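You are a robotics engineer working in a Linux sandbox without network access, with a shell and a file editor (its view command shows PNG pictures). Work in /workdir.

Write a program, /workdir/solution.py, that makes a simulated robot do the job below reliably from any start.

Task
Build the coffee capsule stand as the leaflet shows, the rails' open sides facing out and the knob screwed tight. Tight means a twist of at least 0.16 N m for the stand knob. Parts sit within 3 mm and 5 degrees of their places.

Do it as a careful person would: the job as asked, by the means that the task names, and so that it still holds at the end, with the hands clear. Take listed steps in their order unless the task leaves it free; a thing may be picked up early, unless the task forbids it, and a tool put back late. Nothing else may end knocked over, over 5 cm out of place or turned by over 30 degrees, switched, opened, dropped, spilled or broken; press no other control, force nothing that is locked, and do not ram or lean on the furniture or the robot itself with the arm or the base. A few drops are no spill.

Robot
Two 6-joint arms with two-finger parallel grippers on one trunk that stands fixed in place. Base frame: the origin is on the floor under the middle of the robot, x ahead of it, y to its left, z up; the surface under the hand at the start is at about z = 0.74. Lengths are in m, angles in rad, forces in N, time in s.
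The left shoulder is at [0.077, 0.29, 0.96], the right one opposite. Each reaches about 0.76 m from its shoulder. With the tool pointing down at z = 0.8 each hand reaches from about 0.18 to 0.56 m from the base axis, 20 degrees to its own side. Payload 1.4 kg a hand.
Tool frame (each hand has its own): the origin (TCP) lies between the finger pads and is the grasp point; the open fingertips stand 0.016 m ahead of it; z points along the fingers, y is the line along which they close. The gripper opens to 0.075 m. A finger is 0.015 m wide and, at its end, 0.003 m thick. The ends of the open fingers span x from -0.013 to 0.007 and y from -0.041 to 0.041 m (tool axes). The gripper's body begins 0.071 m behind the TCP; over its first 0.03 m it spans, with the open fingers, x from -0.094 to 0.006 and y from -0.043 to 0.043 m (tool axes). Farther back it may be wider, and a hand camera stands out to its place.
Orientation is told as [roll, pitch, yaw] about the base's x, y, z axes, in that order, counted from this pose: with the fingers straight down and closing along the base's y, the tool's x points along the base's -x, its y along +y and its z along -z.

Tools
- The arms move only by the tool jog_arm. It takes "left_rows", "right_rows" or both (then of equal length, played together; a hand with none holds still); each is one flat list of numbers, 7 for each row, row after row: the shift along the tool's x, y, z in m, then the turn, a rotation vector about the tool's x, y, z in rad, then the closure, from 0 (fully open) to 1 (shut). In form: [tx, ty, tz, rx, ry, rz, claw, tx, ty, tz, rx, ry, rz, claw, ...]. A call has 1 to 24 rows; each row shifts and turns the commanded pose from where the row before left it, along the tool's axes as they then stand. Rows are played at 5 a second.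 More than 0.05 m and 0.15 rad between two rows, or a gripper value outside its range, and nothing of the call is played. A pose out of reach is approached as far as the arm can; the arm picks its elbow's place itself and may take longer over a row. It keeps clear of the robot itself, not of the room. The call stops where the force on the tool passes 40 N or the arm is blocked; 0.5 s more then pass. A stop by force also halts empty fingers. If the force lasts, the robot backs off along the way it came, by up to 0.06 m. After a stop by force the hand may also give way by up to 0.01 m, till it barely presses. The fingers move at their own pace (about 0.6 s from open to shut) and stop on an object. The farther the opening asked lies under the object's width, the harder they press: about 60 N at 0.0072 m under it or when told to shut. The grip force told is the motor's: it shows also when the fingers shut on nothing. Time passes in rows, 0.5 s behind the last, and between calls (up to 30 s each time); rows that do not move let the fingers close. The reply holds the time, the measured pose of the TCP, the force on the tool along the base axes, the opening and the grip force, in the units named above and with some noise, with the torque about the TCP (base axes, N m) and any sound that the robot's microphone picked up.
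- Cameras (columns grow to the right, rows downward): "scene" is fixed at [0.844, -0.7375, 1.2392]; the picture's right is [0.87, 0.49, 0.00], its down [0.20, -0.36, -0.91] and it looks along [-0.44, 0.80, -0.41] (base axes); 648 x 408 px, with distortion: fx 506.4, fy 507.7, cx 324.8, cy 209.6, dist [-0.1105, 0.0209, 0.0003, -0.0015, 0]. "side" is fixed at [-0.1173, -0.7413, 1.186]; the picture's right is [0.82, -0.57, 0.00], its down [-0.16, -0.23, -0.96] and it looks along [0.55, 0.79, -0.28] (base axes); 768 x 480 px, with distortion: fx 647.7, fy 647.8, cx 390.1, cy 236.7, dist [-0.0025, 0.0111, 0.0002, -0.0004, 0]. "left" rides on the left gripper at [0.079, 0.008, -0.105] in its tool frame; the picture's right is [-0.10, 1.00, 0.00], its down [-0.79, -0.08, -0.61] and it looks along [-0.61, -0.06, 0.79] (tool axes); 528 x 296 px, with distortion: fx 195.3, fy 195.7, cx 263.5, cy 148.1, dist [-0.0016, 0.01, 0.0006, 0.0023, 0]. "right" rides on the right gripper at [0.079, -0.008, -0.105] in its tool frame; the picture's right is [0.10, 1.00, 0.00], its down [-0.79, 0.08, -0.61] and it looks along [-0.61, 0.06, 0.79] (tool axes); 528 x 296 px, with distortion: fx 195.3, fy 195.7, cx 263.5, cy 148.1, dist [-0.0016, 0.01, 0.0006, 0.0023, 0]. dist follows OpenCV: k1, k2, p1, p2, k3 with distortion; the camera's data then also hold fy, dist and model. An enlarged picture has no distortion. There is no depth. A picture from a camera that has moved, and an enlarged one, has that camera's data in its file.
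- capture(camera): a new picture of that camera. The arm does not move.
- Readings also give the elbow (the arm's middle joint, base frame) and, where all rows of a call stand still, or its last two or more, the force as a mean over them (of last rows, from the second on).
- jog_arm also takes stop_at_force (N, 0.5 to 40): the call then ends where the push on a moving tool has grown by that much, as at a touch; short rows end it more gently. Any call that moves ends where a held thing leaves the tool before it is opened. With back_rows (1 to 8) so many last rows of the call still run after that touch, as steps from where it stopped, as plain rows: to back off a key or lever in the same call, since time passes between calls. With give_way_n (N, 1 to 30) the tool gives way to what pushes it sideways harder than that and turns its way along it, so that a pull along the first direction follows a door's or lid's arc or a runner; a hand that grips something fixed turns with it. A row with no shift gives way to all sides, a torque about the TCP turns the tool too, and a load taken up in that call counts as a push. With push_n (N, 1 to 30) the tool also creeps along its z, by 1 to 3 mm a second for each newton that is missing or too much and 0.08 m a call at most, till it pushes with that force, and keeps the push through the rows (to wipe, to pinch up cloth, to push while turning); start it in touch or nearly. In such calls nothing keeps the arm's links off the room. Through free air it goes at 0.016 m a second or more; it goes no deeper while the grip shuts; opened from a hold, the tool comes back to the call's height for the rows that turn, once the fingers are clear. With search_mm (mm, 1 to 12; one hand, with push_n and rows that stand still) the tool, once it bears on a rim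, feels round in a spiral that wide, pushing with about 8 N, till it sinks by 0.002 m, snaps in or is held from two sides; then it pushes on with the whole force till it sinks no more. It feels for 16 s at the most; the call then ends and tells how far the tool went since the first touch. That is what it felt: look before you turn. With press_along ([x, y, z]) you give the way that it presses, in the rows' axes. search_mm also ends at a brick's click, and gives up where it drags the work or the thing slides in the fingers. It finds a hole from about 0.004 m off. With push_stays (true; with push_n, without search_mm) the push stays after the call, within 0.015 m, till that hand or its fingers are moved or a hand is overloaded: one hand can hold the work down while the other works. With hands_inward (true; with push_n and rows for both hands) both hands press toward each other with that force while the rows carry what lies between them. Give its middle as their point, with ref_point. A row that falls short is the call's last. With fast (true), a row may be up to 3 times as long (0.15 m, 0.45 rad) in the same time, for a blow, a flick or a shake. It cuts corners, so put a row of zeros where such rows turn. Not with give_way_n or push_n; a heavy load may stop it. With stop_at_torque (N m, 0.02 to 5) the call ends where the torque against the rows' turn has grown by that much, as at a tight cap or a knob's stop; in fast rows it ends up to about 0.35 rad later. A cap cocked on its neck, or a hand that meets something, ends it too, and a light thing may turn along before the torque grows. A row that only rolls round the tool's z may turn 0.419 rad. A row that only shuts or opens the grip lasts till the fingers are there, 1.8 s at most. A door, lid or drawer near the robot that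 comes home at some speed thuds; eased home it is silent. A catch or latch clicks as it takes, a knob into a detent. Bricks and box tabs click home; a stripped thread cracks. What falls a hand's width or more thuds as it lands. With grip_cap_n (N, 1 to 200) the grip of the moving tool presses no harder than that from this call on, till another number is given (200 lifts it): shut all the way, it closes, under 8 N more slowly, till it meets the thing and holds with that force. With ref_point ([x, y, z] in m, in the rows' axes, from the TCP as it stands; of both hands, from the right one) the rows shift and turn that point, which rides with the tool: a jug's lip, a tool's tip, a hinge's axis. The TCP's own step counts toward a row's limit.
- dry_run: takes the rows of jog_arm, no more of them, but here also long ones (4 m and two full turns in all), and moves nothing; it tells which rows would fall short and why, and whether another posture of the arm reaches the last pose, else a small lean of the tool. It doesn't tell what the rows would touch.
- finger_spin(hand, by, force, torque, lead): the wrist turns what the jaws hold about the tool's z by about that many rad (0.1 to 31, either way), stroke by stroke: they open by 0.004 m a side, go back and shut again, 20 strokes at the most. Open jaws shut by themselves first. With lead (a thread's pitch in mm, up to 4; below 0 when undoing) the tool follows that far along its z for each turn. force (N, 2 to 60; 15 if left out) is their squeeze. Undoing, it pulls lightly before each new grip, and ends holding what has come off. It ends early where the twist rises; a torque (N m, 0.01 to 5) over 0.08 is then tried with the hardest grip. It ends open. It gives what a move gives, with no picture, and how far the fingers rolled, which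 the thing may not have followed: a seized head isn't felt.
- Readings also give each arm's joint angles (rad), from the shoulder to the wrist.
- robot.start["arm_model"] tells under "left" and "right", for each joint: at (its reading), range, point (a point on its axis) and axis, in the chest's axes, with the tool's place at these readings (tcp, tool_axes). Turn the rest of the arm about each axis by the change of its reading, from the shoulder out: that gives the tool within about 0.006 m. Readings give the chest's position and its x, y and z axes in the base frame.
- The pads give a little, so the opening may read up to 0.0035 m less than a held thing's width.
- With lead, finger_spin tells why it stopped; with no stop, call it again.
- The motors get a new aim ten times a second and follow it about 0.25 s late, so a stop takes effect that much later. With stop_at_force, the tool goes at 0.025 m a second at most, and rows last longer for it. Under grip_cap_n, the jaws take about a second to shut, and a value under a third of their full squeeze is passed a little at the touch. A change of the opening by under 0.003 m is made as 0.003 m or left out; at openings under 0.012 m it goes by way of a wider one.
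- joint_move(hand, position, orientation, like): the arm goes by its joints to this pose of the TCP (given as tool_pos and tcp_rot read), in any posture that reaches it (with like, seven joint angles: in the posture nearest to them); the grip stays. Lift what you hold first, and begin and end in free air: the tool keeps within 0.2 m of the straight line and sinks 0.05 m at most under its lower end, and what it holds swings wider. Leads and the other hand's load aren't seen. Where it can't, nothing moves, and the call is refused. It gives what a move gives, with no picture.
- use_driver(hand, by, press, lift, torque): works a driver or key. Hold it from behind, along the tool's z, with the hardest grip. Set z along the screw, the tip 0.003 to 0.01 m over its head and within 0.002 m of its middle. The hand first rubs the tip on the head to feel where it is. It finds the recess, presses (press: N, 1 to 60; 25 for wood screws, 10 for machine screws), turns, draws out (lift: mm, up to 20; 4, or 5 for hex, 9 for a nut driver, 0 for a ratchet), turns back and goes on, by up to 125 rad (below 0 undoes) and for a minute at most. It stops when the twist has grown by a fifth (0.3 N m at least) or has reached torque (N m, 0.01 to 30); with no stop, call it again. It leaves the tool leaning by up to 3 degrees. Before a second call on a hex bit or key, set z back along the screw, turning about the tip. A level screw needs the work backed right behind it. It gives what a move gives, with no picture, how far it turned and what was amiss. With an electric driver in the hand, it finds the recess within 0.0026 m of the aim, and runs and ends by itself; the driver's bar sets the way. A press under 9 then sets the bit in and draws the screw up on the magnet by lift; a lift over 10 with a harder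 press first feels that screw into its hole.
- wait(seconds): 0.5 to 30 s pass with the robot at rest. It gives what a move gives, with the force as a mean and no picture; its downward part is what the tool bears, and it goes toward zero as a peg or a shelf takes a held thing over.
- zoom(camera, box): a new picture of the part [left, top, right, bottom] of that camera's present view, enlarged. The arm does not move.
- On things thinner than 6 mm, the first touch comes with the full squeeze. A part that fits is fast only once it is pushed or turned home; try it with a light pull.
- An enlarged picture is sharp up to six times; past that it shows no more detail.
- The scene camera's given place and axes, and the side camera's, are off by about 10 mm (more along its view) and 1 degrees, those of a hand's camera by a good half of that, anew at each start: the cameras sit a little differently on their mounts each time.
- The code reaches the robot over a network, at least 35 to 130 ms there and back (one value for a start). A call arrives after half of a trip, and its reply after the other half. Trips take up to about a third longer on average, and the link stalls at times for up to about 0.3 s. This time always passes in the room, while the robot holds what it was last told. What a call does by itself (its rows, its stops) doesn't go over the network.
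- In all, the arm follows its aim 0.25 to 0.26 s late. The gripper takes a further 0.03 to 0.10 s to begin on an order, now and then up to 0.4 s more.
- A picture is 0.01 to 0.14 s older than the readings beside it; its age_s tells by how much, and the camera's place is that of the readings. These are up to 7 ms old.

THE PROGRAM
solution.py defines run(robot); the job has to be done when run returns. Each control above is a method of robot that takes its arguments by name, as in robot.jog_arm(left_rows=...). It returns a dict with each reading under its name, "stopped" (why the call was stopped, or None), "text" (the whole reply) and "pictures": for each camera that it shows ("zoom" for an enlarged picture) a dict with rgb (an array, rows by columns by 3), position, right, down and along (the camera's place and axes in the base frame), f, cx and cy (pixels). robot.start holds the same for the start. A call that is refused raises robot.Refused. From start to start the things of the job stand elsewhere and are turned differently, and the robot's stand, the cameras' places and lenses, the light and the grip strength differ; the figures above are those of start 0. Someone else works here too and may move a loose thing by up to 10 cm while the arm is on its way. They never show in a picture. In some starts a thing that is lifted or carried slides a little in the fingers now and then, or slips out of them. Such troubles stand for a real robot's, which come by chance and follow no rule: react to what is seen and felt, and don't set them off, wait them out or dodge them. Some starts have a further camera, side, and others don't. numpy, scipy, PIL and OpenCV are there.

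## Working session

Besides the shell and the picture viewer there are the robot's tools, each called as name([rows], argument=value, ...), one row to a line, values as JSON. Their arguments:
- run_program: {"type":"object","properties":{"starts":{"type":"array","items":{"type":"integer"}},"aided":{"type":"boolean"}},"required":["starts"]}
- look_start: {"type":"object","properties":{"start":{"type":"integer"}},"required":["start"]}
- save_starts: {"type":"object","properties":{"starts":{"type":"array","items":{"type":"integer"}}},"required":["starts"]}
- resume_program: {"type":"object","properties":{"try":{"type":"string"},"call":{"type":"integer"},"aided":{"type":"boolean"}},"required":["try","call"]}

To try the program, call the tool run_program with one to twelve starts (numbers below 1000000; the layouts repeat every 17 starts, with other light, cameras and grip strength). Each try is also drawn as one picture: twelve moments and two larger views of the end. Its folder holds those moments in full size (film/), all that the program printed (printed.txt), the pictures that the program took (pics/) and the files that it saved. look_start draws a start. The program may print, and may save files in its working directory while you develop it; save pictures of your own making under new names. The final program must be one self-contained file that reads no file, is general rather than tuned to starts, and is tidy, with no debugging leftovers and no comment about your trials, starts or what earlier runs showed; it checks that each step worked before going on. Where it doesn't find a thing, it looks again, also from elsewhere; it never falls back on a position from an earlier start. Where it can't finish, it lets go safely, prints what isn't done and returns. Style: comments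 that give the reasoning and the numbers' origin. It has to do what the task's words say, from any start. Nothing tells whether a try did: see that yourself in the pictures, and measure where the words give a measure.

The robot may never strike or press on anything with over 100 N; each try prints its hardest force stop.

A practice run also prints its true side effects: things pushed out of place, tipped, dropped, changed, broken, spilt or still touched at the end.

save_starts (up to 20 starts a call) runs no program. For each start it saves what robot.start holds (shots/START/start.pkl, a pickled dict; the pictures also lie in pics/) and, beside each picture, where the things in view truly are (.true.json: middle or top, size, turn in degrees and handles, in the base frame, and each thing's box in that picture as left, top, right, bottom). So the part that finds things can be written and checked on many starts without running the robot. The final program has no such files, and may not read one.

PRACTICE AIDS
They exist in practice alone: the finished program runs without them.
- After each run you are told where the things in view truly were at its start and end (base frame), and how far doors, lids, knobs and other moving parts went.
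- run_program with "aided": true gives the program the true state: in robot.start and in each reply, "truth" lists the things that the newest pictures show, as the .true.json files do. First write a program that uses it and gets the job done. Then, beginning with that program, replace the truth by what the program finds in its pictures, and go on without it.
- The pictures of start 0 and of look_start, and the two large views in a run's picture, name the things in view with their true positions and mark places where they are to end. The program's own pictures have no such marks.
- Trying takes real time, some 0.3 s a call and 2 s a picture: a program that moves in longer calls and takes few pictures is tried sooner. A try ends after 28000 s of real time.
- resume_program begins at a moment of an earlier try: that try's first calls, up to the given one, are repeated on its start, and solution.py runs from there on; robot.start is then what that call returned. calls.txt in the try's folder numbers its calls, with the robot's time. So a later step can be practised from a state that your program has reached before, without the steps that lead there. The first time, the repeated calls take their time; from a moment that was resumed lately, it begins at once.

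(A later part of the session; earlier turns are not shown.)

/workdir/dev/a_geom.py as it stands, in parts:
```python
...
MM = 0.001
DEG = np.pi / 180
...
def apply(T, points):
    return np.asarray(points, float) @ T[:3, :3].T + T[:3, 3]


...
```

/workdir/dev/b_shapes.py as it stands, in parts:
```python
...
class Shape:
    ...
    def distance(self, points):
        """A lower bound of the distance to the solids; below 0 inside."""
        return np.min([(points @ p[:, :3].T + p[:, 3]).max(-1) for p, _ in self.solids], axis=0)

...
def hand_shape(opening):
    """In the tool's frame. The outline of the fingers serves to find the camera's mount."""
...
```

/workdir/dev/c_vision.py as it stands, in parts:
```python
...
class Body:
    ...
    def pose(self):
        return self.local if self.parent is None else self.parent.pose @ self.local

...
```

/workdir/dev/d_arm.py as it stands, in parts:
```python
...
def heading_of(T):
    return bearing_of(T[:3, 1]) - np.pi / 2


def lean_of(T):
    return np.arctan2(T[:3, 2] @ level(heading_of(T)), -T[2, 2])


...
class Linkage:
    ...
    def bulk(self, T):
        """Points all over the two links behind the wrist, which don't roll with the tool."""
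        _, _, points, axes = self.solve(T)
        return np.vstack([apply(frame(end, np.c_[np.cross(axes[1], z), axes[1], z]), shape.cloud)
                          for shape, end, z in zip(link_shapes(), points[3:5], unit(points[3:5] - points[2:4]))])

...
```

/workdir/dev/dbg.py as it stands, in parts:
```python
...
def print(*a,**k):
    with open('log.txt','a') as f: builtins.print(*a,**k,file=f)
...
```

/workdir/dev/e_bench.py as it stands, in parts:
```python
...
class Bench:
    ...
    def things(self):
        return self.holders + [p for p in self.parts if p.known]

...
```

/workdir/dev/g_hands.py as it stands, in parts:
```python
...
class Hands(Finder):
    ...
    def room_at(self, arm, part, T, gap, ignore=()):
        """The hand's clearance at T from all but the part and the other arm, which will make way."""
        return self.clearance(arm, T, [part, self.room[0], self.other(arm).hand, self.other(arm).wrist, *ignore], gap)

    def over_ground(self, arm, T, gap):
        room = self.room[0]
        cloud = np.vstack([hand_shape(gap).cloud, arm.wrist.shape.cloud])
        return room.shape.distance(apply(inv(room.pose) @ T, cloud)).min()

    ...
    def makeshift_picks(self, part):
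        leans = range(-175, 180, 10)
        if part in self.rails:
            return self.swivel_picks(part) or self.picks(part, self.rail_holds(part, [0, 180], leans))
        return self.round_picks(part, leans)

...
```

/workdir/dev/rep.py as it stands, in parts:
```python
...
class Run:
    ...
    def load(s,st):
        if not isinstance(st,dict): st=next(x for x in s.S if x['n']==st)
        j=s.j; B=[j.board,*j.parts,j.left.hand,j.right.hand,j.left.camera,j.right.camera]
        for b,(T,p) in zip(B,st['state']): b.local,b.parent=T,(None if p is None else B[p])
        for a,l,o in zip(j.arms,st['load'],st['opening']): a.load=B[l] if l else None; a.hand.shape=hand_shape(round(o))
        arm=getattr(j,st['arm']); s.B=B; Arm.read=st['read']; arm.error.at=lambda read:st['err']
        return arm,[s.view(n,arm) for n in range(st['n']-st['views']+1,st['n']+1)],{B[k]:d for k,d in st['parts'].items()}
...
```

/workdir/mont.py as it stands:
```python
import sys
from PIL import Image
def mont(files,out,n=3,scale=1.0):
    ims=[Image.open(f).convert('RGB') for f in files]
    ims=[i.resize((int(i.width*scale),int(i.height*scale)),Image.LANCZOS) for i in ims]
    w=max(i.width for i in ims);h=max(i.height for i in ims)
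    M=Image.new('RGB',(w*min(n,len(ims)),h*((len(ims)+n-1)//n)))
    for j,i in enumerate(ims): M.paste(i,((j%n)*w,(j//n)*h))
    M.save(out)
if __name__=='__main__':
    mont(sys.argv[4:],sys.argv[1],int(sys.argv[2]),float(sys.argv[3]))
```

```bash
cd /workdir && ./lg 035_start7 170 | awk -F'[][]' '$2+0>=245 && $2+0<=440' | grep -v "sits" ; ls runs/035_start7/d | tr '\n' ' ' | cut -c1-1500
```

```text
[245] grasp r lead [-0.3 -0.7 -2.1] gap 52.1 off [-0.4 0.2 -0. 0.3 -0.1 -0.2] 
[249] DROP travel 7 rail [-26.1 -96.5 116.7] -> [([0.477, -0.095, 0.758], -54.0, 90)]
[249] TROUBLE dropped carry<mount<advance<adv<build
[256] inspect stand 
[264] search rail [476.6 -94. 756.4] tilt 89.7 yaw -14 (24s)
[264] plan rail NONE 
[264] plan rail NONE 
[277] TROUBLE something is in the right hand's way settle<grasp<make_reachable<mount<advance<adv<build
[284] inspect stand 
[292] search rail [476.6 -93.9 756.5] tilt 89.6 yaw 6 (23s)
[292] plan rail NONE 
[292] plan rail NONE 
[305] TROUBLE something is in the right hand's way settle<grasp<make_reachable<mount<advance<adv<build
[312] inspect stand 
[320] search rail [476.7 -93.9 756.4] tilt 89.7 yaw 0 (19s)
[320] plan rail right lean 40 z 22 from 0 to slot 86 
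[334] grasp r lead [-1.6 0.9 -2.7] gap 52.1 off [-0.6 -0.9 -1. -0. -0. -0. ] 
[360] lower 1.7 r lead [ 2.1 1.9 -9.6] gap 52.1 
[364] turn_carousel -94 r lead [ 1.5 0.6 -2.5] gap 52.1 
[373] inspect rail [419.8 5.7 845.3] tilt 0.1 yaw -5 
[373] plan rail NONE 
[385] TROUBLE something is in the right hand's way settle<grasp<make_reachable<mount<advance<adv<build
[392] inspect stand 
[400] search rail [476.7 -93.9 756.4] tilt 89.7 yaw -1 (19s)
[400] plan rail NONE 
[412] TROUBLE something is in the right hand's way settle<grasp<make_reachable<mount<advance<adv<build
[419] inspect stand 
[427] search rail [476.7 -93.9 756.4] tilt 89.7 yaw -3 (21s)
[427] plan rail NONE 
[439] TROUBLE something is in the right hand's way settle<grasp<make_reachable<mount<advance<adv<build
0008.png 0010.png 0016.png 0018.png 0022.png 0031.png 0041.png 0044.png 0050.png 0053.png 0061.png 0072.png 0086.png 0090.png 0093.png 0099.png 0102.png 0106.png 0118.png 0133.png 0137.png 0141.png 0144.png 0150.png 0153.png 0157.png 0177.png 0186.png 0188.png 0191.png 0194.png 0197.png 0203.png 0206.png 0211.png 0222.png 0231.png 0233.png 0236.png 0239.png 0242.png 0254.png 0256.png 0262.png 0268.png 0271.png 0282.png 0284.png 0290.png 0296.png 0299.png 0310.png 0312.png 0318.png 0323.png 0327.png 0330.png 0337.png 0340.png 0347.png 0362.png 0371.png 0373.png 0377.png 0380.png 0390.png 0392.png 0398.png 0404.png 0407.png 0417.png 0419.png 0425.png 0431.png 0434.png 0444.png 0446.png 0452.png 0458.png 0461.png 0471.png 0473.png 0479.png 0485.png 0488.png 0498.png 0500.png 0506.png 0512.png 0515.png 0525.png 0527.png 0533.png 0539.png 0542.png 0552.png 0554.png 0560.png 0565.png 0569.png 0572.png 0579.png 0582.png o0249drop.png 
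```

```bash
cd /workdir && ./lg 035_start9 170 | grep -v "sits"; 
```

```text
[5] find_mount True [10.5 -0.1 -2.5 0.3 0.1 -0.2] 
[6] first_fix True [ 5.8 9.8 -0.9 4.4 1.4 -3.3] mat [ 71. 103. 85.] 
[13] find_mount True [ 4.2 1.3 -9.2 -0.2 -0.1 -0.1] 
[14] first_fix True [ -4.7 -14.1 0.3 -0.2 0.4 -0.8] mat [ 75. 105. 86.] 
[18] find_board [454.2 -9.8 752. ] 
[20] search foot [453.9 -10.2 752.3] tilt 0.3 yaw -4 
[22] find_stand foot [454.5 -9.8 752. ] tilt 0.0 yaw -4 
[24] search black disc [319. 310.4 752.1] tilt 0.1 yaw 6 (4s)
[34] search cream disc [514.6 267.8 752.1] tilt 0.1 yaw 24 (27s)
[36] search knob [305.9 -2.9 752.1] tilt 0.4 yaw 2 
[53] search bearing [261.1 65. 750.7] tilt 40.1 yaw 180 (4s)
[53] plan bearing NONE 
[62] TROUBLE the bearing is not where it should be sight<grasp<make_reachable<mount<advance<adv<build
[67] inspect stand 
[70] search bearing [237.8 121.8 740.1] tilt 0.2 yaw -0 
[70] plan bearing right lean 40 z 10 from 90 to seat 26 
[84] TROUBLE something is in the right hand's way settle<grasp<mount<advance<adv<build
[89] inspect stand 
[91] search bearing [237.7 121.6 740.1] tilt 0.2 yaw -0 
[91] plan bearing right lean 40 z 10 from 90 to seat 26 
[110] grasp r lead [ 2.6 -2.8 -3.8] gap 30.1 off [ 1.3 -0.9 -1.2 -0.2 0.1 0. ] 
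[127] lower 12.2 r lead [ 1.7 1.2 -12.8] gap 30.1 
[129] lower -0.2 r lead [-3. -3.7 -1. ] gap 30.1 
[137] lower 0.7 r lead [3.2 1.7 0.6] gap 30.1 
[144] inspect bearing [454.2 -9.6 768. ] tilt 0.2 yaw -64 
[144] plan black disc left lean 40 z 21 from 66 to seat -34 
[155] grasp l lead [ 0.3 -0.5 0.3] gap 29.1 off [-1.2 1.1 -1.3 0.2 0.2 -0.1] 
[174] lower 0.5 l lead [ 3.6 -2.6 3.9] gap 29.1 
[184] lower 0.3 l lead [ 3.6 -0.7 0.9] gap 29.1 
[191] inspect black disc [454.1 -9.6 777. ] tilt 0.2 yaw -94 
[191] plan rail right lean 35 z 22 from 0 to slot -4 
[204] grasp r lead [ 1.2 -1.2 -0.3] gap 51.8 off [-0.8 0.7 0.7 -0.2 -0. 0.2] 
[225] lower 1.9 r lead [ 2. 0. -8.] gap 51.8 
[229] turn_carousel -4 r lead [ 0.3 1. -1.5] gap 51.8 
[238] inspect rail [412.1 -4.7 844.1] tilt 2.7 yaw -7 
[238] plan rail right lean 40 z 22 from 0 to slot 83 
[253] grasp r lead [-0.2 -2.1 -0.9] gap 51.8 off [ 0.7 0.6 0.1 0. -0.2 -0.3] 
[257] DROP travel 5 rail [ 4.8 -92.3 143.2] -> [([0.407, -0.077, 0.758], 62.0, 90), ([0.409, 0.025, 0.844], -115.0, 14)]
[257] TROUBLE dropped carry<mount<advance<adv<build
[264] TROUBLE the rail is not in its seat inspect<recover<build
[268] inspect stand 
[281] search rail [401.3 -86.5 756.3] tilt 89.8 yaw 84 (33s)
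[292] search rail [405.6 14.5 843.5] tilt 14.0 yaw -25 (38s)
[292] plan rail NONE 
[292] plan rail NONE 
[302] grasp r lead [ 0.4 -0.8 -0.7] gap 51.8 off [-0.5 0.1 -0.2 0.1 0.4 0.2] 
[305] landing [-150. 180. 67.6] tilt 0 in hand 65 
[309] in hand lean 64 pad [-5.5 -0.3 47.9] met 0.93
[315] lower 12.0 r lead [ 1.5 -3.6 -6.8] gap 51.8 
[321] in hand lean 42 pad [-8.1 -0.4 48.3] met 0.93
[328] lower 11.2 r lead [ 4.9 -2.6 -7.5] gap 51.8 
[334] in hand lean 41 pad [-8. -0.4 48.2] met 0.93
[334] swivel lean 41 pad [-8. -0.4 48.2] 
[351] lower 3.3 r lead [ -2.3 -2.4 -10.2] gap 51.8 
[356] put_aside . (4s)
[356] plan rail NONE 
[356] plan rail right lean 40 z 22 from -1 to slot 65 
[369] grasp r lead [ 0.5 -3.5 -1. ] gap 51.8 off [ 0.6 -0.3 -1.1 0.2 -0. 0.1] 
[387] lower 2.4 r lead [ 1.4 0.7 -9. ] gap 51.8 
[398] inspect rail [433.9 -45.8 844.9] tilt 3.0 yaw 64 
[398] plan rail left lean 35 z 22 from -25 to slot -116 
[413] grasp l lead [0.7 0.4 0.7] gap 51.8 off [-0.2 0.1 -0.9 -0.1 0. -0.1] 
[417] DROP travel 2 rail [-27.1 21.9 111.9] -> [([0.362, 0.062, 0.775], -112.0, 108)]
[417] TROUBLE dropped carry<mount<advance<adv<build
[422] TROUBLE the black disc is not where it should be sight<sight_stand<inspect<recover<build
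[423] find_turn black disc [454.7 -9.3 777.8] tilt 3.0 yaw -122 
[427] inspect stand (3s)
[449] search rail [354.9 53.5 777.2] tilt 107.8 yaw 154 (47s)
[449] plan rail NONE 
[449] plan rail NONE 
[451] TROUBLE no clear way for the right arm go<travel<approach<grasp<make_reachable<mount<advance<adv<build
[458] inspect stand 
[468] search rail [355.2 52.4 776.9] tilt 107.7 yaw 155 (24s)
[468] plan rail NONE 
[468] plan rail NONE 
[470] TROUBLE no clear way for the right arm go<travel<approach<grasp<make_reachable<mount<advance<adv<build
[477] inspect stand 
[487] search rail [355.2 52.8 776.8] tilt 107.6 yaw 156 (23s)
[487] plan rail right lean 40 z 22 from 0 to slot -32 
[500] grasp r lead [ 0.2 -1. 1.3] gap 51.8 off [ 0.1 -0.7 -0.4 -0.2 -0.1 0.2] 
[522] lower 2.4 r lead [ 1.9 -2.2 -7.6] gap 51.8 
[526] turn_carousel 114 r lead [-0.2 -1. -1.5] gap 51.8 
[535] inspect rail [448.1 -50.9 844.5] tilt 2.9 yaw 79 
[535] plan rail right lean 40 z 22 from 0 to slot -11 
[547] grasp r lead [ 0.3 -2.2 0.1] gap 51.8 off [-0.3 -0.3 0.2 -0.2 0.3 0.3] 
[568] lower 0.6 r lead [ 2.2 0.1 -6.2] gap 51.8 
[572] turn_carousel 92 r lead [-0.6 -0. -1.1] gap 51.8 
[581] inspect rail [446.8 -48.9 845.8] tilt 0.1 yaw 81 
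[581] plan rail NONE 
[586] TROUBLE the rail is not where it should be sight<grasp<make_reachable<mount<advance<adv<build
[593] inspect stand 
[612] search rail [334.3 31. 759.6] tilt 90.0 yaw -136 (71s)
[612] plan rail NONE 
[626] grasp r lead [-0.2 -3.2 -0.1] gap 51.5 off [-1. 0. -0.2 0. -0. 0. ] (2s)
[629] landing [-120. -60. 67.6] tilt 0 in hand -55 
[632] in hand lean -51 pad [ 1.3 0.1 24.9] met 0.81
[632] in hand lean -51 pad [ 1.8 -0.2 25.1] met 0.87
[638] lower 12.7 r lead [ 1.1 -3.8 -6.6] gap 51.5 
[644] in hand lean -29 pad [ 2.1 -0.1 24.4] met 0.73
[644] in hand lean -28 pad [ 3.1 -0.2 24.5] met 0.91
[650] lower 11.8 r lead [-1.2 -2.3 -8.4] gap 51.5 
[656] in hand lean -10 pad [ 4.3 -0.2 24.5] met 0.90
[662] lower 11.3 r lead [ 1.4 -2.6 -9.7] gap 51.5 
[668] in hand lean 9 pad [ 5.1 -0.3 24.2] met 0.87
[674] lower 11.0 r lead [-0.3 -2.9 -7. ] gap 51.5 
[680] in hand lean 29 pad [ 6.7 -0.4 24.6] met 0.91
[680] swivel lean 29 pad [ 6.7 -0.4 24.6] (3s)
[698] lower 2.7 r lead [ 0.3 -3.8 -10.7] gap 51.8 
[703] put_aside . (6s)
ABORT
cpu 371 wall 1622
```

```bash
cd /workdir && python3 mont.py v/a.png 1 1 runs/035_start7/d/0268.png runs/035_start7/d/0271.png runs/035_start7/d/0282.png; sed -n 1,2000p runs/035_start7/log.txt | awk -F'[][]' '$2+0>=264 && $2+0<=280' | cut -c1-220; ./lg 035_start7 170 | tail -12; ls runs/035_start7/film
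```

```text
[264] search rail [476.6 -94. 756.4] tilt 89.7 yaw -14 (24s)
[264] plan rail NONE 
[264] plan rail NONE 
  [268] look r 1.9/0.1 board:100 rail:91(0.3/0.4)
  [271] look r 0.8/0.1 board:100 rail:87(0.3/0.1)
[277] TROUBLE something is in the right hand's way settle<grasp<make_reachable<mount<advance<adv<build
[554] sits rail True [ 0.2 0.7 -0.2 -0.2 -0. 0.8]
[554] sits rail True [-0.5 0.3 -0.3 -0.3 0.1 0.8]
[554] sits rail True [-0.2 -0.2 0. -0.1 -0.1 -2. ]
[554] inspect stand 
[562] search rail [478.4 -93.1 756.1] tilt 90.0 yaw -52 (24s)
[562] plan rail NONE 
[576] grasp r lead [-1.7 -1.3 -2.4] gap 51.7 off [ 1.2 0.6 -0.5 0. -0.1 0.1] 
[579] landing [-60. 150. 5.3] tilt 91 in hand 135 (2s)
[590] lower 0.6 r lead [ 0.1 -0.7 -8.2] gap 51.7 
[593] put_aside . (22s)
ABORT
cpu 328 wall 1449
00_0s.png
01_30s.png
02_76s.png
03_98s.png
04_126s.png
05_160s.png
06_226s.png
07_280s.png
08_365s.png
09_454s.png
10_673s.png
11_779s.png
```

View /workdir/v/a.png

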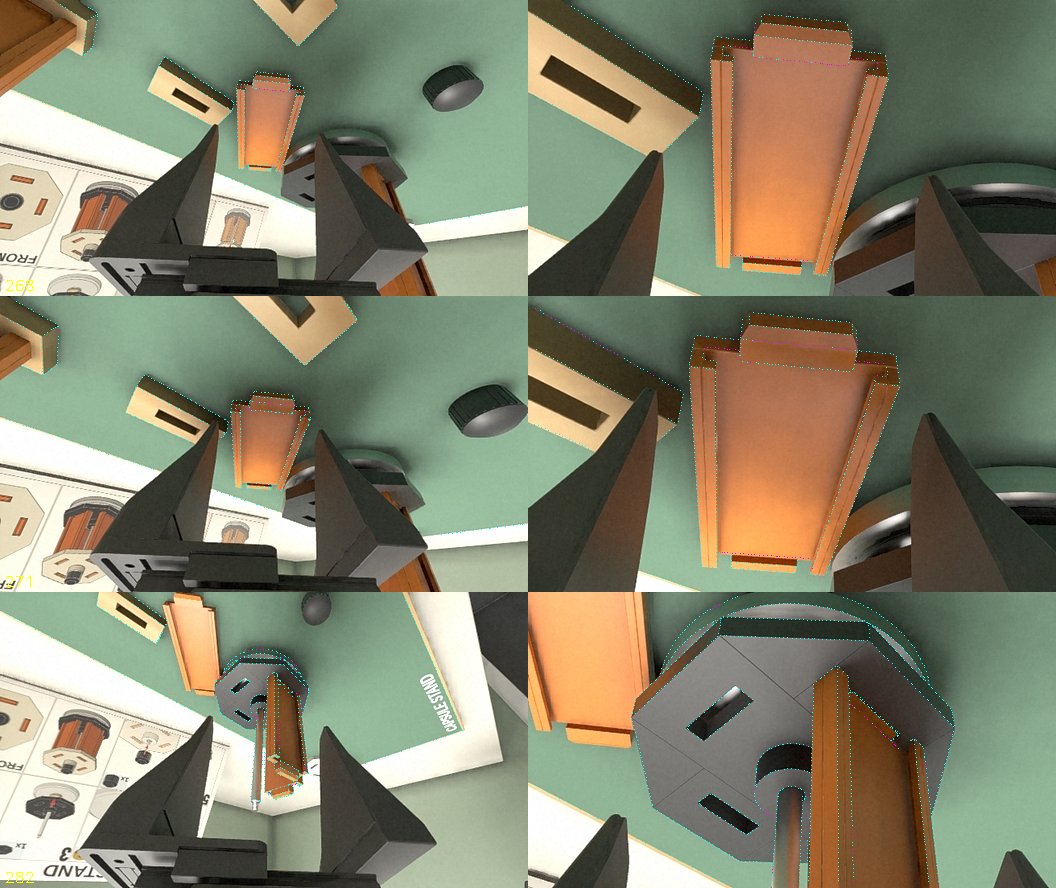

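View /workdir/runs/035_start7/film.png

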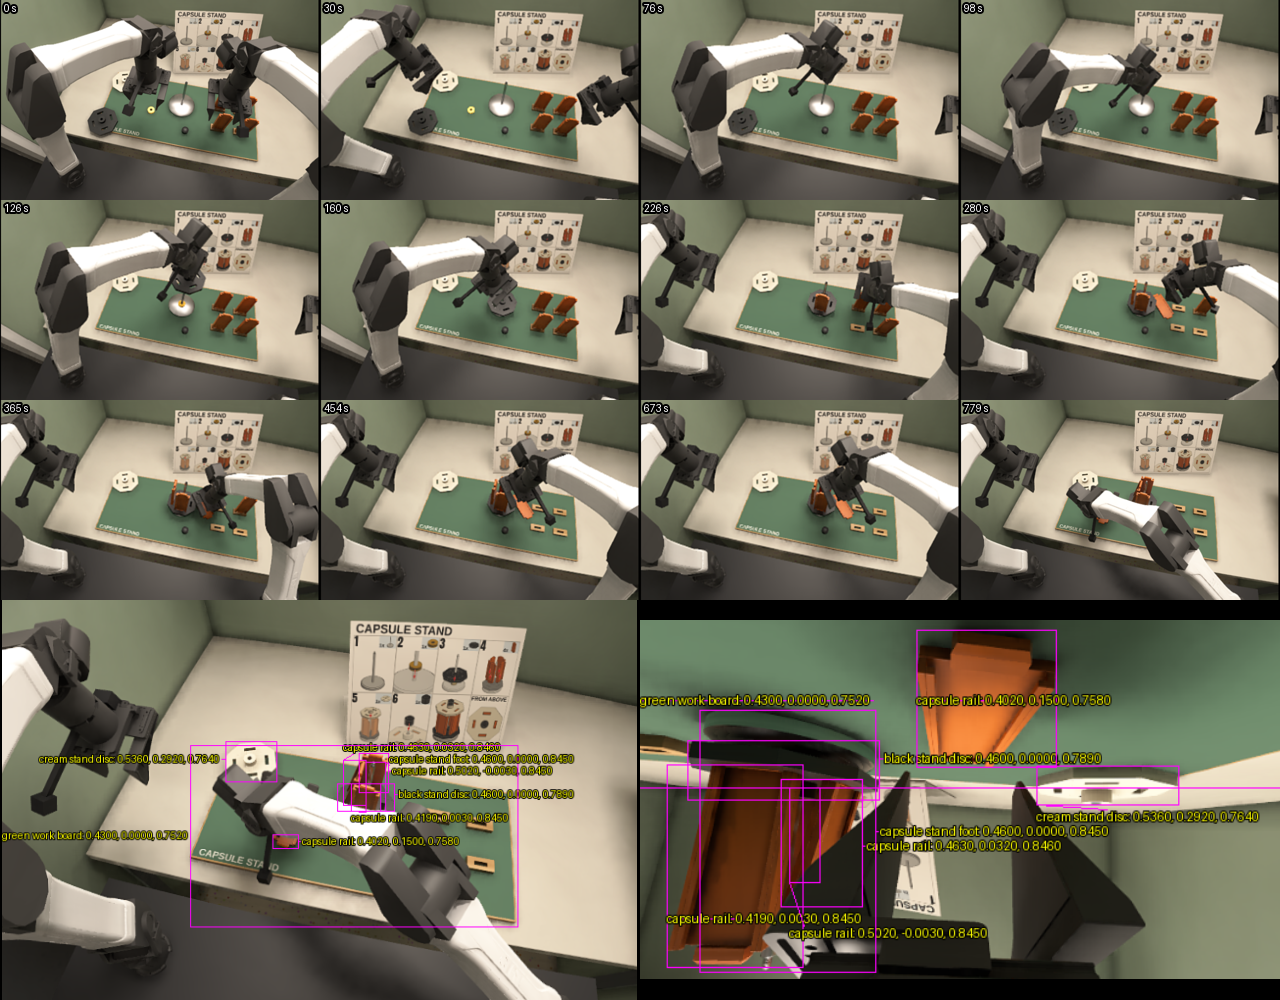

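```bash
cd /workdir/dev && cat rep.py; cat t27.py; cat mk.sh; cat ../dryall; cat ed.py
```

```text
"""replay of recorded states"""
import pickle,glob,json,time,sys,os
exec(''.join(open(f).read() for f in sorted(glob.glob('/workdir/dev/'+os.environ.get('SRC','')+'/[a-h]_*.py'))))
np.set_printoptions(precision=1,suppress=True,linewidth=200)
SC=np.r_[[MM]*3,[DEG]*3]
class R: start=pickle.load(open('/workdir/shots/1/start.pkl','rb'))
class Run:
    def __init__(s,name):
        s.d='/workdir/runs/'+name; s.S=[]; f=open(s.d+'/states.pkl','rb')
        while True:
            try: s.S.append(pickle.load(f))
            except EOFError: break
        s.P=dict(zip([int(l.split()[0]) for l in open(s.d+'/calls.txt') if 'zoom' in l],sorted(glob.glob(s.d+'/pics/*_zoom.png'),key=lambda p:int(os.path.basename(p).split('_')[0]))))
        s.j=Job(R)
        for a,l in zip(s.j.arms,[l for l in open(s.d+'/log.txt') if 'first_fix True' in l]): a.mat_colour=np.array(l.split('mat [')[1].split(']')[0].split(),float)
    def view(s,n,arm):
        f=s.P[n]; p=json.load(open(f[:-3]+'json')); p['rgb']=np.ascontiguousarray(cv2.imread(f)[...,::-1]); return View(p,arm.camera)
    def load(s,st):
        if not isinstance(st,dict): st=next(x for x in s.S if x['n']==st)
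        j=s.j; B=[j.board,*j.parts,j.left.hand,j.right.hand,j.left.camera,j.right.camera]
        for b,(T,p) in zip(B,st['state']): b.local,b.parent=T,(None if p is None else B[p])
        for a,l,o in zip(j.arms,st['load'],st['opening']): a.load=B[l] if l else None; a.hand.shape=hand_shape(round(o))
        arm=getattr(j,st['arm']); s.B=B; Arm.read=st['read']; arm.error.at=lambda read:st['err']
        return arm,[s.view(n,arm) for n in range(st['n']-st['views']+1,st['n']+1)],{B[k]:d for k,d in st['parts'].items()}
def draw(view,traces):
    im=(255*(view.rgb/255.)**.8).astype(np.uint8)
    for t in traces:
        if t.view is view:
            for p,h in zip(t.pixels,t.hits()):
                x,y=np.round(p).astype(int)
                if 0<=x<im.shape[1] and 0<=y<im.shape[0]: im[y,x]=(0,255,255) if h else (255,0,255)
    return im
from rep import *
res=[]; t0=time.time()
for name in sys.argv[1:]:
  r=Run(name); j=r.j
  f=open(r.d+'/truth.pkl','rb'); TR={}
  while True:
    try: n,tag,t=pickle.load(f); TR[n]=t
    except EOFError: break
  for k,st in enumerate(r.S):
    if not st['parts'] or any(v is not None for v in st['parts'].values()): continue
    arm,V,parts=r.load(st); part=next(iter(parts)); v=V[0]
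    if part in j.rails: continue
    for d in (j.ring,j.black,j.cream): d.seat=d.parent is j.foot
    T=TR[st['n']]; foot=[t for TT in TR.values() for t in TT if 'work board' in t['name']]
    if foot: off=np.r_[np.array(foot[0]['centre'][:2])+[.03,0]-j.board.place[:2],0]
    t=[t for t in T if part.name.split()[0] in t['name']]
    if not t: continue
    c=np.array(t[0]['centre'])-off
    if not v.shows(c+part.shape.cloud-part.shape.cloud.mean(0),j.scene(arm)): continue
    H=j.hunches(arm,v,part,0); s=unit(c-v.camera.place)
    rank=next(((i,m) for i,h in enumerate(H) for m,p in enumerate(h) if norm(np.cross(apply(p,[0,0,t[0]['size'][2]/2])-c,s))<.008 and abs(wrap(tilt_of(p)/DEG-t[0]['tilt'],180))<15),None)
    res.append(rank)
    if rank!=(0,0): print(name[9:],st['n'],part.name[:4],t[0]['tilt'],rank,end='; ',flush=True)
print('\nfound',sum(r is not None for r in res),'first',sum(r is not None and r[0]==0 and r[1]<6 for r in res),'of',len(res),'%.1fs each'%((time.time()-t0)/len(res)))
#!/bin/bash
cd /workdir/dev; cat [a-h]_*.py "$@" > ../solution.py; python3 -m py_compile ../solution.py
#!/bin/bash
cd /workdir; export OMP_NUM_THREADS=1 OPENBLAS_NUM_THREADS=1
python3 dev/dry.py 0 1 2 3 4 5 6 7 8 > /tmp/d1 2>&1 & python3 dev/dry.py 9 10 11 12 13 14 15 16 >/tmp/d2 2>&1; wait; cat /tmp/d1 /tmp/d2 | sed 's/se / /g;s/sl//g'
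def sub(f,*pairs):
    s=open(f).read()
    for a,b in zip(pairs[::2],pairs[1::2]):
        if isinstance(a,tuple):
            i=s.index(a[0]); j=s.index(a[1],i) if a[1] else len(s); s=s[:i]+b+s[j:]
        else:
            assert a in s,(f,a); s=s.replace(a,b)
    open(f,'w').write(s)
```

```bash
cd /workdir/dev && cat c_vision.py
```

```text
# ---------------------------------------------------------------------------
# Seeing: poses are found by laying the shapes' edges on the pictures' edges
# ---------------------------------------------------------------------------

class Body:
    """A shape at a pose, which may ride on another body."""

    def __init__(self, name, shape, local=None, parent=None, skin=-0.1 * MM):
        self.name, self.shape, self.local, self.parent, self.skin = name, shape, local, parent, skin

    @property
    def pose(self):
        return self.local if self.parent is None else self.parent.pose @ self.local

    @property
    def place(self):
        return self.pose[:3, 3]

    @property
    def known(self):
        return self.local is not None and (self.parent is None or self.parent.known)

    def put(self, pose, parent=None):
        self.parent = parent
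        self.local = pose if parent is None else inv(parent.pose) @ pose

    def rides_on(self, other):
        return self is other or (self.parent is not None and self.parent.rides_on(other))


class View:
    """An undistorted picture, and the camera (a Body) that took it."""

    def __init__(self, picture, camera):
        self.camera, self.rgb = camera, picture["rgb"]
        self.f, self.centre = picture["f"], np.array([picture["cx"], picture["cy"]]) - 0.5
        self.size, self.covers = np.array(self.rgb.shape[1::-1]), []

    def freeze(self, hand):
        """Keeps the view valid when the hand that bears the camera moves on."""
        self.camera = Body("camera", None, self.camera.pose)
        self.covers = [Body("hand", hand.shape, hand.pose, skin=hand.skin)]

    def tones(self):
        # The root evens out the contrast of edges on dark and on bright parts.
        return cv2.GaussianBlur(16 * np.sqrt(self.rgb.astype(np.float32) + 6), (0, 0), 0.7)

    def project(self, points):
        c = apply(inv(self.camera.pose), points)
        return self.centre + self.f * c[..., :2] / np.maximum(c[..., 2:], 1e-4)

    def raster(self, points, poses):
        """(rows, columns) of a body's points for each of many poses; those outside land on the border."""
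        seen = np.float32(inv(self.camera.pose) @ poses).transpose(1, 0, 2)
        x, y, z = seen[:3] @ np.float32(np.c_[points, np.ones(len(points))].T)
        scale = self.f / np.maximum(z, 1e-3)
        return tuple(np.clip(c * scale + (middle + 0.5), 0, size - 1).astype(int)
                     for c, middle, size in zip((x, y), self.centre, self.size))[::-1]

    def inside(self, pixels, margin=2):
        return ((pixels >= margin) & (pixels <= self.size - 1 - margin)).all(-1)

    def rays(self, pixels):
        """Directions in the camera's axes."""
        xy = (np.asarray(pixels, float) - self.centre) / self.f
        return np.concatenate([xy, np.ones_like(xy[..., :1])], axis=-1)

    def uncovered(self, bodies):
        """An image that is 0 on the bodies and right beside them, and 1 elsewhere."""
        image = np.ones(self.rgb.shape[:2], np.float32)
        for body in bodies:
            for _, corners in body.shape.solids:
                points = apply(body.pose, corners)
                if apply(inv(self.camera.pose), points)[:, 2].min() > 0.01:
                    hull = cv2.convexHull(self.project(points).astype(np.int32))
                    cv2.polylines(cv2.fillConvexPoly(image, hull, 0), [hull], True, 0, 7)
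        return image

    def area(self, body):
        """How large the body shows, with its own radius as the unit of length."""
        hull = cv2.convexHull(np.float32(self.project(apply(body.pose, body.shape.cloud))))
        return cv2.contourArea(hull) * (apply(inv(self.camera.pose), body.place)[2] / self.f / body.shape.radius) ** 2

    def edge_maps(self, covering=(), explained=()):
        """For each of 8 directions, how clear (0 to 1) an edge runs within a pixel of each place.

        Left out is all that the covering bodies take up, and the edges of explained traces.
        """
        gx, gy = (cv2.Sobel(self.tones, cv2.CV_32F, *d, scale=1 / 8) for d in ((1, 0), (0, 1)))
        xx, xy, yy = ((a * b).sum(-1) for a, b in ((gx, gx), (gx, gy), (gy, gy)))
        strength = np.hypot(xx - yy, 2 * xy)
        clear = strength / (cv2.dilate(strength, np.ones((3, 3))) + 12 + 4 * np.median(strength))
        clear *= self.uncovered(covering)
        turn = np.arctan2(2 * xy, xx - yy) - np.arange(8)[:, None, None] * np.pi / 4
        maps = np.array([cv2.dilate(m, np.ones((3, 3))) for m in clear * np.maximum(np.cos(turn), 0) ** 3])
        for trace in explained:
            trace.project()
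            for k, (u, v) in zip(trace.directions(), trace.pixels.round().astype(int)):
                maps[np.arange(k - 1, k + 2) % 8, v - 3:v + 4, u - 3:u + 4] = 0
        maps[:, [0, -1]] = maps[:, :, [0, -1]] = 0
        return maps.astype(np.float32)

    def edge_odds(self):
        """Edge maps for several allowances (px), less what a hit by chance would earn thereabouts."""
        maps, odds = self.edge_maps(), {}
        for allowance in (1, 2, 3, 5):
            wide = [cv2.dilate(m, np.ones((2 * allowance - 1,) * 2)) for m in maps]
            odds[allowance] = np.array([cv2.blur(m, (3, 3)) - 0.7 * cv2.blur(m, (41, 41)) for m in wide])
        return odds

    def hidden(self, points, bodies):
        hidden = np.zeros(len(points), bool)
        for body in [*bodies, *self.covers]:
            back, rest = inv(body.pose), ~hidden
            hidden[rest] = body.shape.hides(apply(back, self.camera.place),
                                            apply(back, points[rest]), body.skin)
        return hidden

    def shows(self, points, bodies):
        """Nearly all of the points are in the frame, and the bodies hide less than half."""
        return self.inside(self.project(points)).mean() > 0.8 and self.hidden(points, bodies).mean() < 0.45


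def sample(image, pixels):
    flat = pixels.reshape(-1, 2).astype(np.float32)
    grid = np.resize(flat, (len(flat) // 1024 + 1, 1024, 2))    # remap limits each side's length
    values = cv2.remap(image, grid, None, cv2.INTER_LINEAR, borderMode=cv2.BORDER_REPLICATE)
    return values.reshape(-1, *image.shape[2:])[:len(flat)].reshape(pixels.shape[:-1] + image.shape[2:])


class Trace:
    """The edges of one body that one view should show, thinned to a point every few pixels."""

    def __init__(self, view, body, scene, every=4):
        self.view, self.body = view, body
        points, tangents, labels = body.shape.edges_from(apply(inv(body.pose), view.camera.place))
        world = apply(body.pose, points)
        pixels = view.project(world)
        keep = np.flatnonzero(view.inside(pixels, 4))
        cells = (pixels[keep] // every).astype(int) @ [1, 1000] + labels[keep] * 1000000
        keep = keep[np.sort(np.unique(cells, return_index=True)[1])]
        keep = keep[~view.hidden(world[keep], scene)]
        self.points, self.tangents, self.labels = points[keep], tangents[keep], labels[keep]

    def project(self):
        T = self.body.pose
        self.world = apply(T, self.points)
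        self.pixels = self.view.project(self.world)
        self.along = unit(self.view.project(apply(T, self.points + 1e-4 * self.tangents)) - self.pixels)
        self.across = self.along[:, ::-1] * [1, -1]

    def importance(self):
        """Short edges count nearly like long ones, or a rail that slid along itself would pass."""
        _, edge, lengths = np.unique(self.labels, return_inverse=True, return_counts=True)
        return np.minimum(1, 12 / lengths[edge]) ** 0.75

    def directions(self):
        return (np.arctan2(self.across[:, 1], self.across[:, 0]) * 8 / np.pi).round().astype(int) % 8

    def support(self, maps, poses):
        """How well the edge maps bear the trace out, for each of many poses of the body."""
        if len(self.points) < 12:
            return np.zeros(len(poses))
        self.project()
        weights = np.cumsum(self.importance())
        some = np.unique(np.searchsorted(weights, np.linspace(0, weights[-1], 80)))
        return maps[self.directions()[some], *self.view.raster(self.points[some], poses)].mean(1)

    def match(self, reach):
        """For each point, the most likely picture edge within reach (px) across it."""
        self.project()
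        step = max(0.5, reach / 16)
        s = np.arange(-int(reach / step) - 3, int(reach / step) + 4) * step
        line = self.pixels[:, None] + s[:, None] * self.across[:, None]
        profile = sum(sample(self.view.tones, line + k * self.along[:, None]) for k in (-1.5, 0, 1.5)) / 3
        slope = norm((profile[:, 2:] - profile[:, :-2]) * self.body.shape.channels) / (2 * step)
        before, here, after, s = slope[:, :-2], slope[:, 1:-1], slope[:, 2:], s[2:-2]
        peak = (here >= before) & (here > after) & (here > 2.5)
        merit = peak * here / (here + 10) * np.exp(-(s / reach) ** 2)
        at = np.arange(len(merit)), merit.argmax(1)
        bend = np.minimum(before[at] - 2 * here[at] + after[at], -1e-6)
        self.miss = s[at[1]] + step * np.clip(0.5 * (before[at] - after[at]) / bend, -0.5, 0.5)
        self.found = self.pixels + self.miss[:, None] * self.across
        self.weight = peak[at] * here[at] ** 2 / (here[at] ** 2 + 36)

    def gradient(self):
        """How many pixels each point moves across its edge for a metre along each base axis."""
        camera = self.view.camera.pose
        c = apply(inv(camera), self.world)
        g = np.c_[self.across, -(self.across * c[:, :2]).sum(1) / c[:, 2]] * self.view.f / c[:, 2:]
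        return g @ camera[:3, :3].T

    def hits(self):
        return (np.abs(self.miss) < 1.3) & (self.weight > 0.2)

    def variety(self):
        """0 if the edges met are all parallel, as they are on any stripes; at most 0.5."""
        weights = self.importance() * self.hits()
        return np.linalg.eigvalsh((self.across.T * weights) @ self.across)[0] / weights.sum()


def fit(views, bodies, scene, free, reaches):
    """Moves the free bodies till the edges of `bodies` lie on those in the views.

    free maps a body to (expected pose, spread): six standard deviations of a step from that
    pose, in its parent's axes. Returns the traces, which tell how well the edges were met.
    """
    order = list(free)
    stiffness = np.concatenate([np.asarray(free[b][1], float) ** -2 for b in order])
    for k, reach in enumerate(reaches):
        if k % 2 == 0:
            traces = [Trace(v, b, scene) for v in views for b in bodies]
            traces = [t for t in traces if len(t.points) > 2]
        for t in traces:
            t.match(reach)
        for _ in range(3):
            H = np.diag(stiffness)
            pull = stiffness * np.concatenate([offset(b.local, free[b][0]) for b in order])
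            for t in traces:
                t.project()
                t.miss = ((t.found - t.pixels) * t.across).sum(1)
                g, J = t.gradient(), np.zeros((len(t.miss), len(pull)))
                for i, b in enumerate(order):
                    sign = t.body.rides_on(b) - t.view.camera.rides_on(b)
                    if sign:
                        axes = sign * (np.eye(3) if b.parent is None else b.parent.pose[:3, :3])
                        J[:, 6 * i:6 * i + 6] = np.c_[g @ axes, np.cross(t.world - b.place, g) @ axes]
                w = t.weight / (1 + (t.miss / (0.45 * reach)) ** 2) ** 2
                H += J.T @ (w[:, None] * J)
                pull += J.T @ (w * t.miss)
            for b, step in zip(order, np.linalg.solve(H, pull).reshape(-1, 6)):
                b.local = nudged(b.local, step)
    return traces


def seek(views, part, scene, doubt):
    """Moves the part to its likeliest pose within some times doubt, a spread as in fit.

    fit alone may settle on the wrong one of several parallel edges. Here poses are drawn at
    random and the best of them are bred on, with ever less allowance for a miss.
    """
    rng, traces = np.random.default_rng(0), [Trace(view, part, scene) for view in views]
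    pivot = part.pose @ inv(part.local) @ frame(apply(part.local, part.grip))
    draws = rng.standard_normal((6000, 6)) * rng.choice([0.3, 1, 2, 3], (6000, 1))
    for allowance in (5, 3, 2, 1, 1):
        moves = np.tile(np.eye(4), (len(draws), 1, 1))
        moves[:, :3, 3] = draws[:, :3] * doubt[:3]
        moves[:, :3, :3] = Rotation.from_rotvec(draws[:, 3:] * doubt[3:]).as_matrix()
        poses = pivot @ moves @ (inv(pivot) @ part.pose)
        # Log odds: neighbouring edge points are not independent, and the prior has long tails.
        odds = sum(min(t.importance().sum() / 2, 80) * t.support(t.view.edge_odds[allowance], poses) for t in traces)
        best = np.argsort(5 * np.log1p((draws ** 2).sum(1) / 4) - odds)[:50]
        scatter = 0.1 * allowance * np.linspace(0, 1.5, 40)[:, None, None]
        draws = (draws[best] + scatter * rng.standard_normal((40, 50, 6))).reshape(-1, 6)
    part.put(poses[best[0]], part.parent)


def share_met(traces, body=None):
    """The share of the traced edges, or of one body's, that the pictures show."""
    traces = [t for t in traces if body in (None, t.body)]
    return sum(t.importance() @ t.hits() for t in traces) / max(10, sum(t.importance().sum() for t in traces))
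```

```bash
cd /workdir/dev && cat > t28.py <<'E'
from rep import *
r=Run('035_start7'); j=r.j
arm,V,parts=r.load(271); part=next(iter(parts))
for d in (j.ring,j.black): d.seat=True
P=j.makeshift_picks(part)
print(len(P))
for c,a,h in P[:6]:
    T=part.pose@h
    print('%.2f'%c,a.side,'lean',lean_of(T)/DEG,'head',heading_of(T)/DEG,T[:3,3]/MM,'ground',j.over_ground(a,T,68)/MM,'room',j.room_at(a,part,T,68)/MM)
    for nm,cl in (('hand',apply(T,hand_shape(68).cloud)),('wrist',apply(T,a.wrist.shape.cloud)),('bulk',a.linkage.bulk(T))):
        print('   ',nm,{b.name+str(i):round(float(b.shape.distance(apply(inv(b.pose),cl)).min()/MM),1) for i,b in enumerate(j.room+j.things()) if b.shape.distance(apply(inv(b.pose),cl)).min()<.025})
print(arm.pose[:3,3]/MM,lean_of(arm.pose)/DEG)
E
python3 t28.py; python3 - <<'E'
import cv2
im=cv2.imread('/workdir/runs/035_start7/film/09_454s.png'); print(im.shape)
h,w=im.shape[:2]; c=im[int(h*.25):int(h*.8),int(w*.45):int(w*.85)]; cv2.imwrite('/workdir/v/a.png',cv2.resize(c,None,fx=3,fy=3,interpolation=cv2.INTER_CUBIC))
E
grep -n "45[0-9]\.[0-9] s" ../runs/035_start7/calls.txt | head
```

```text
2
1.28 right lean 14.906502025913047 head 36.13106577795798 [ 435.5 -123.7  771.2] ground 1.9999999999999705 room 2.2991792538451206
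    hand {'room0': 2.0, 'holder3': 2.3, 'foot6': 22.7, 'black disc8': 15.0, 'rail10': 20.3, 'rail11': 8.1}
    wrist {}
    bulk {}
1.62 right lean 44.906535416601756 head 36.13106577795798 [ 463.8 -103.   770. ] ground 1.9999999999999463 room 3.0913211669929828
    hand {'room0': 2.0, 'holder3': 5.3, 'foot6': 8.5, 'black disc8': 3.1, 'rail10': 19.7, 'rail11': 8.1}
    wrist {'room0': 9.7, 'holder2': 3.9, 'holder4': 21.7}
    bulk {}
[ 437.7 -121.5  782.3] 15.350703767042903
(400, 640, 3)
386:386 451.6 s jog_arm
387:387 453.7 s jog_arm
388:388 454.8 s jog_arm
389:389 454.9 s zoom
390:390 454.9 s zoom
391:391 455.4 s zoom
392:392 455.4 s zoom
393:393 456.0 s zoom
394:394 456.0 s zoom
```

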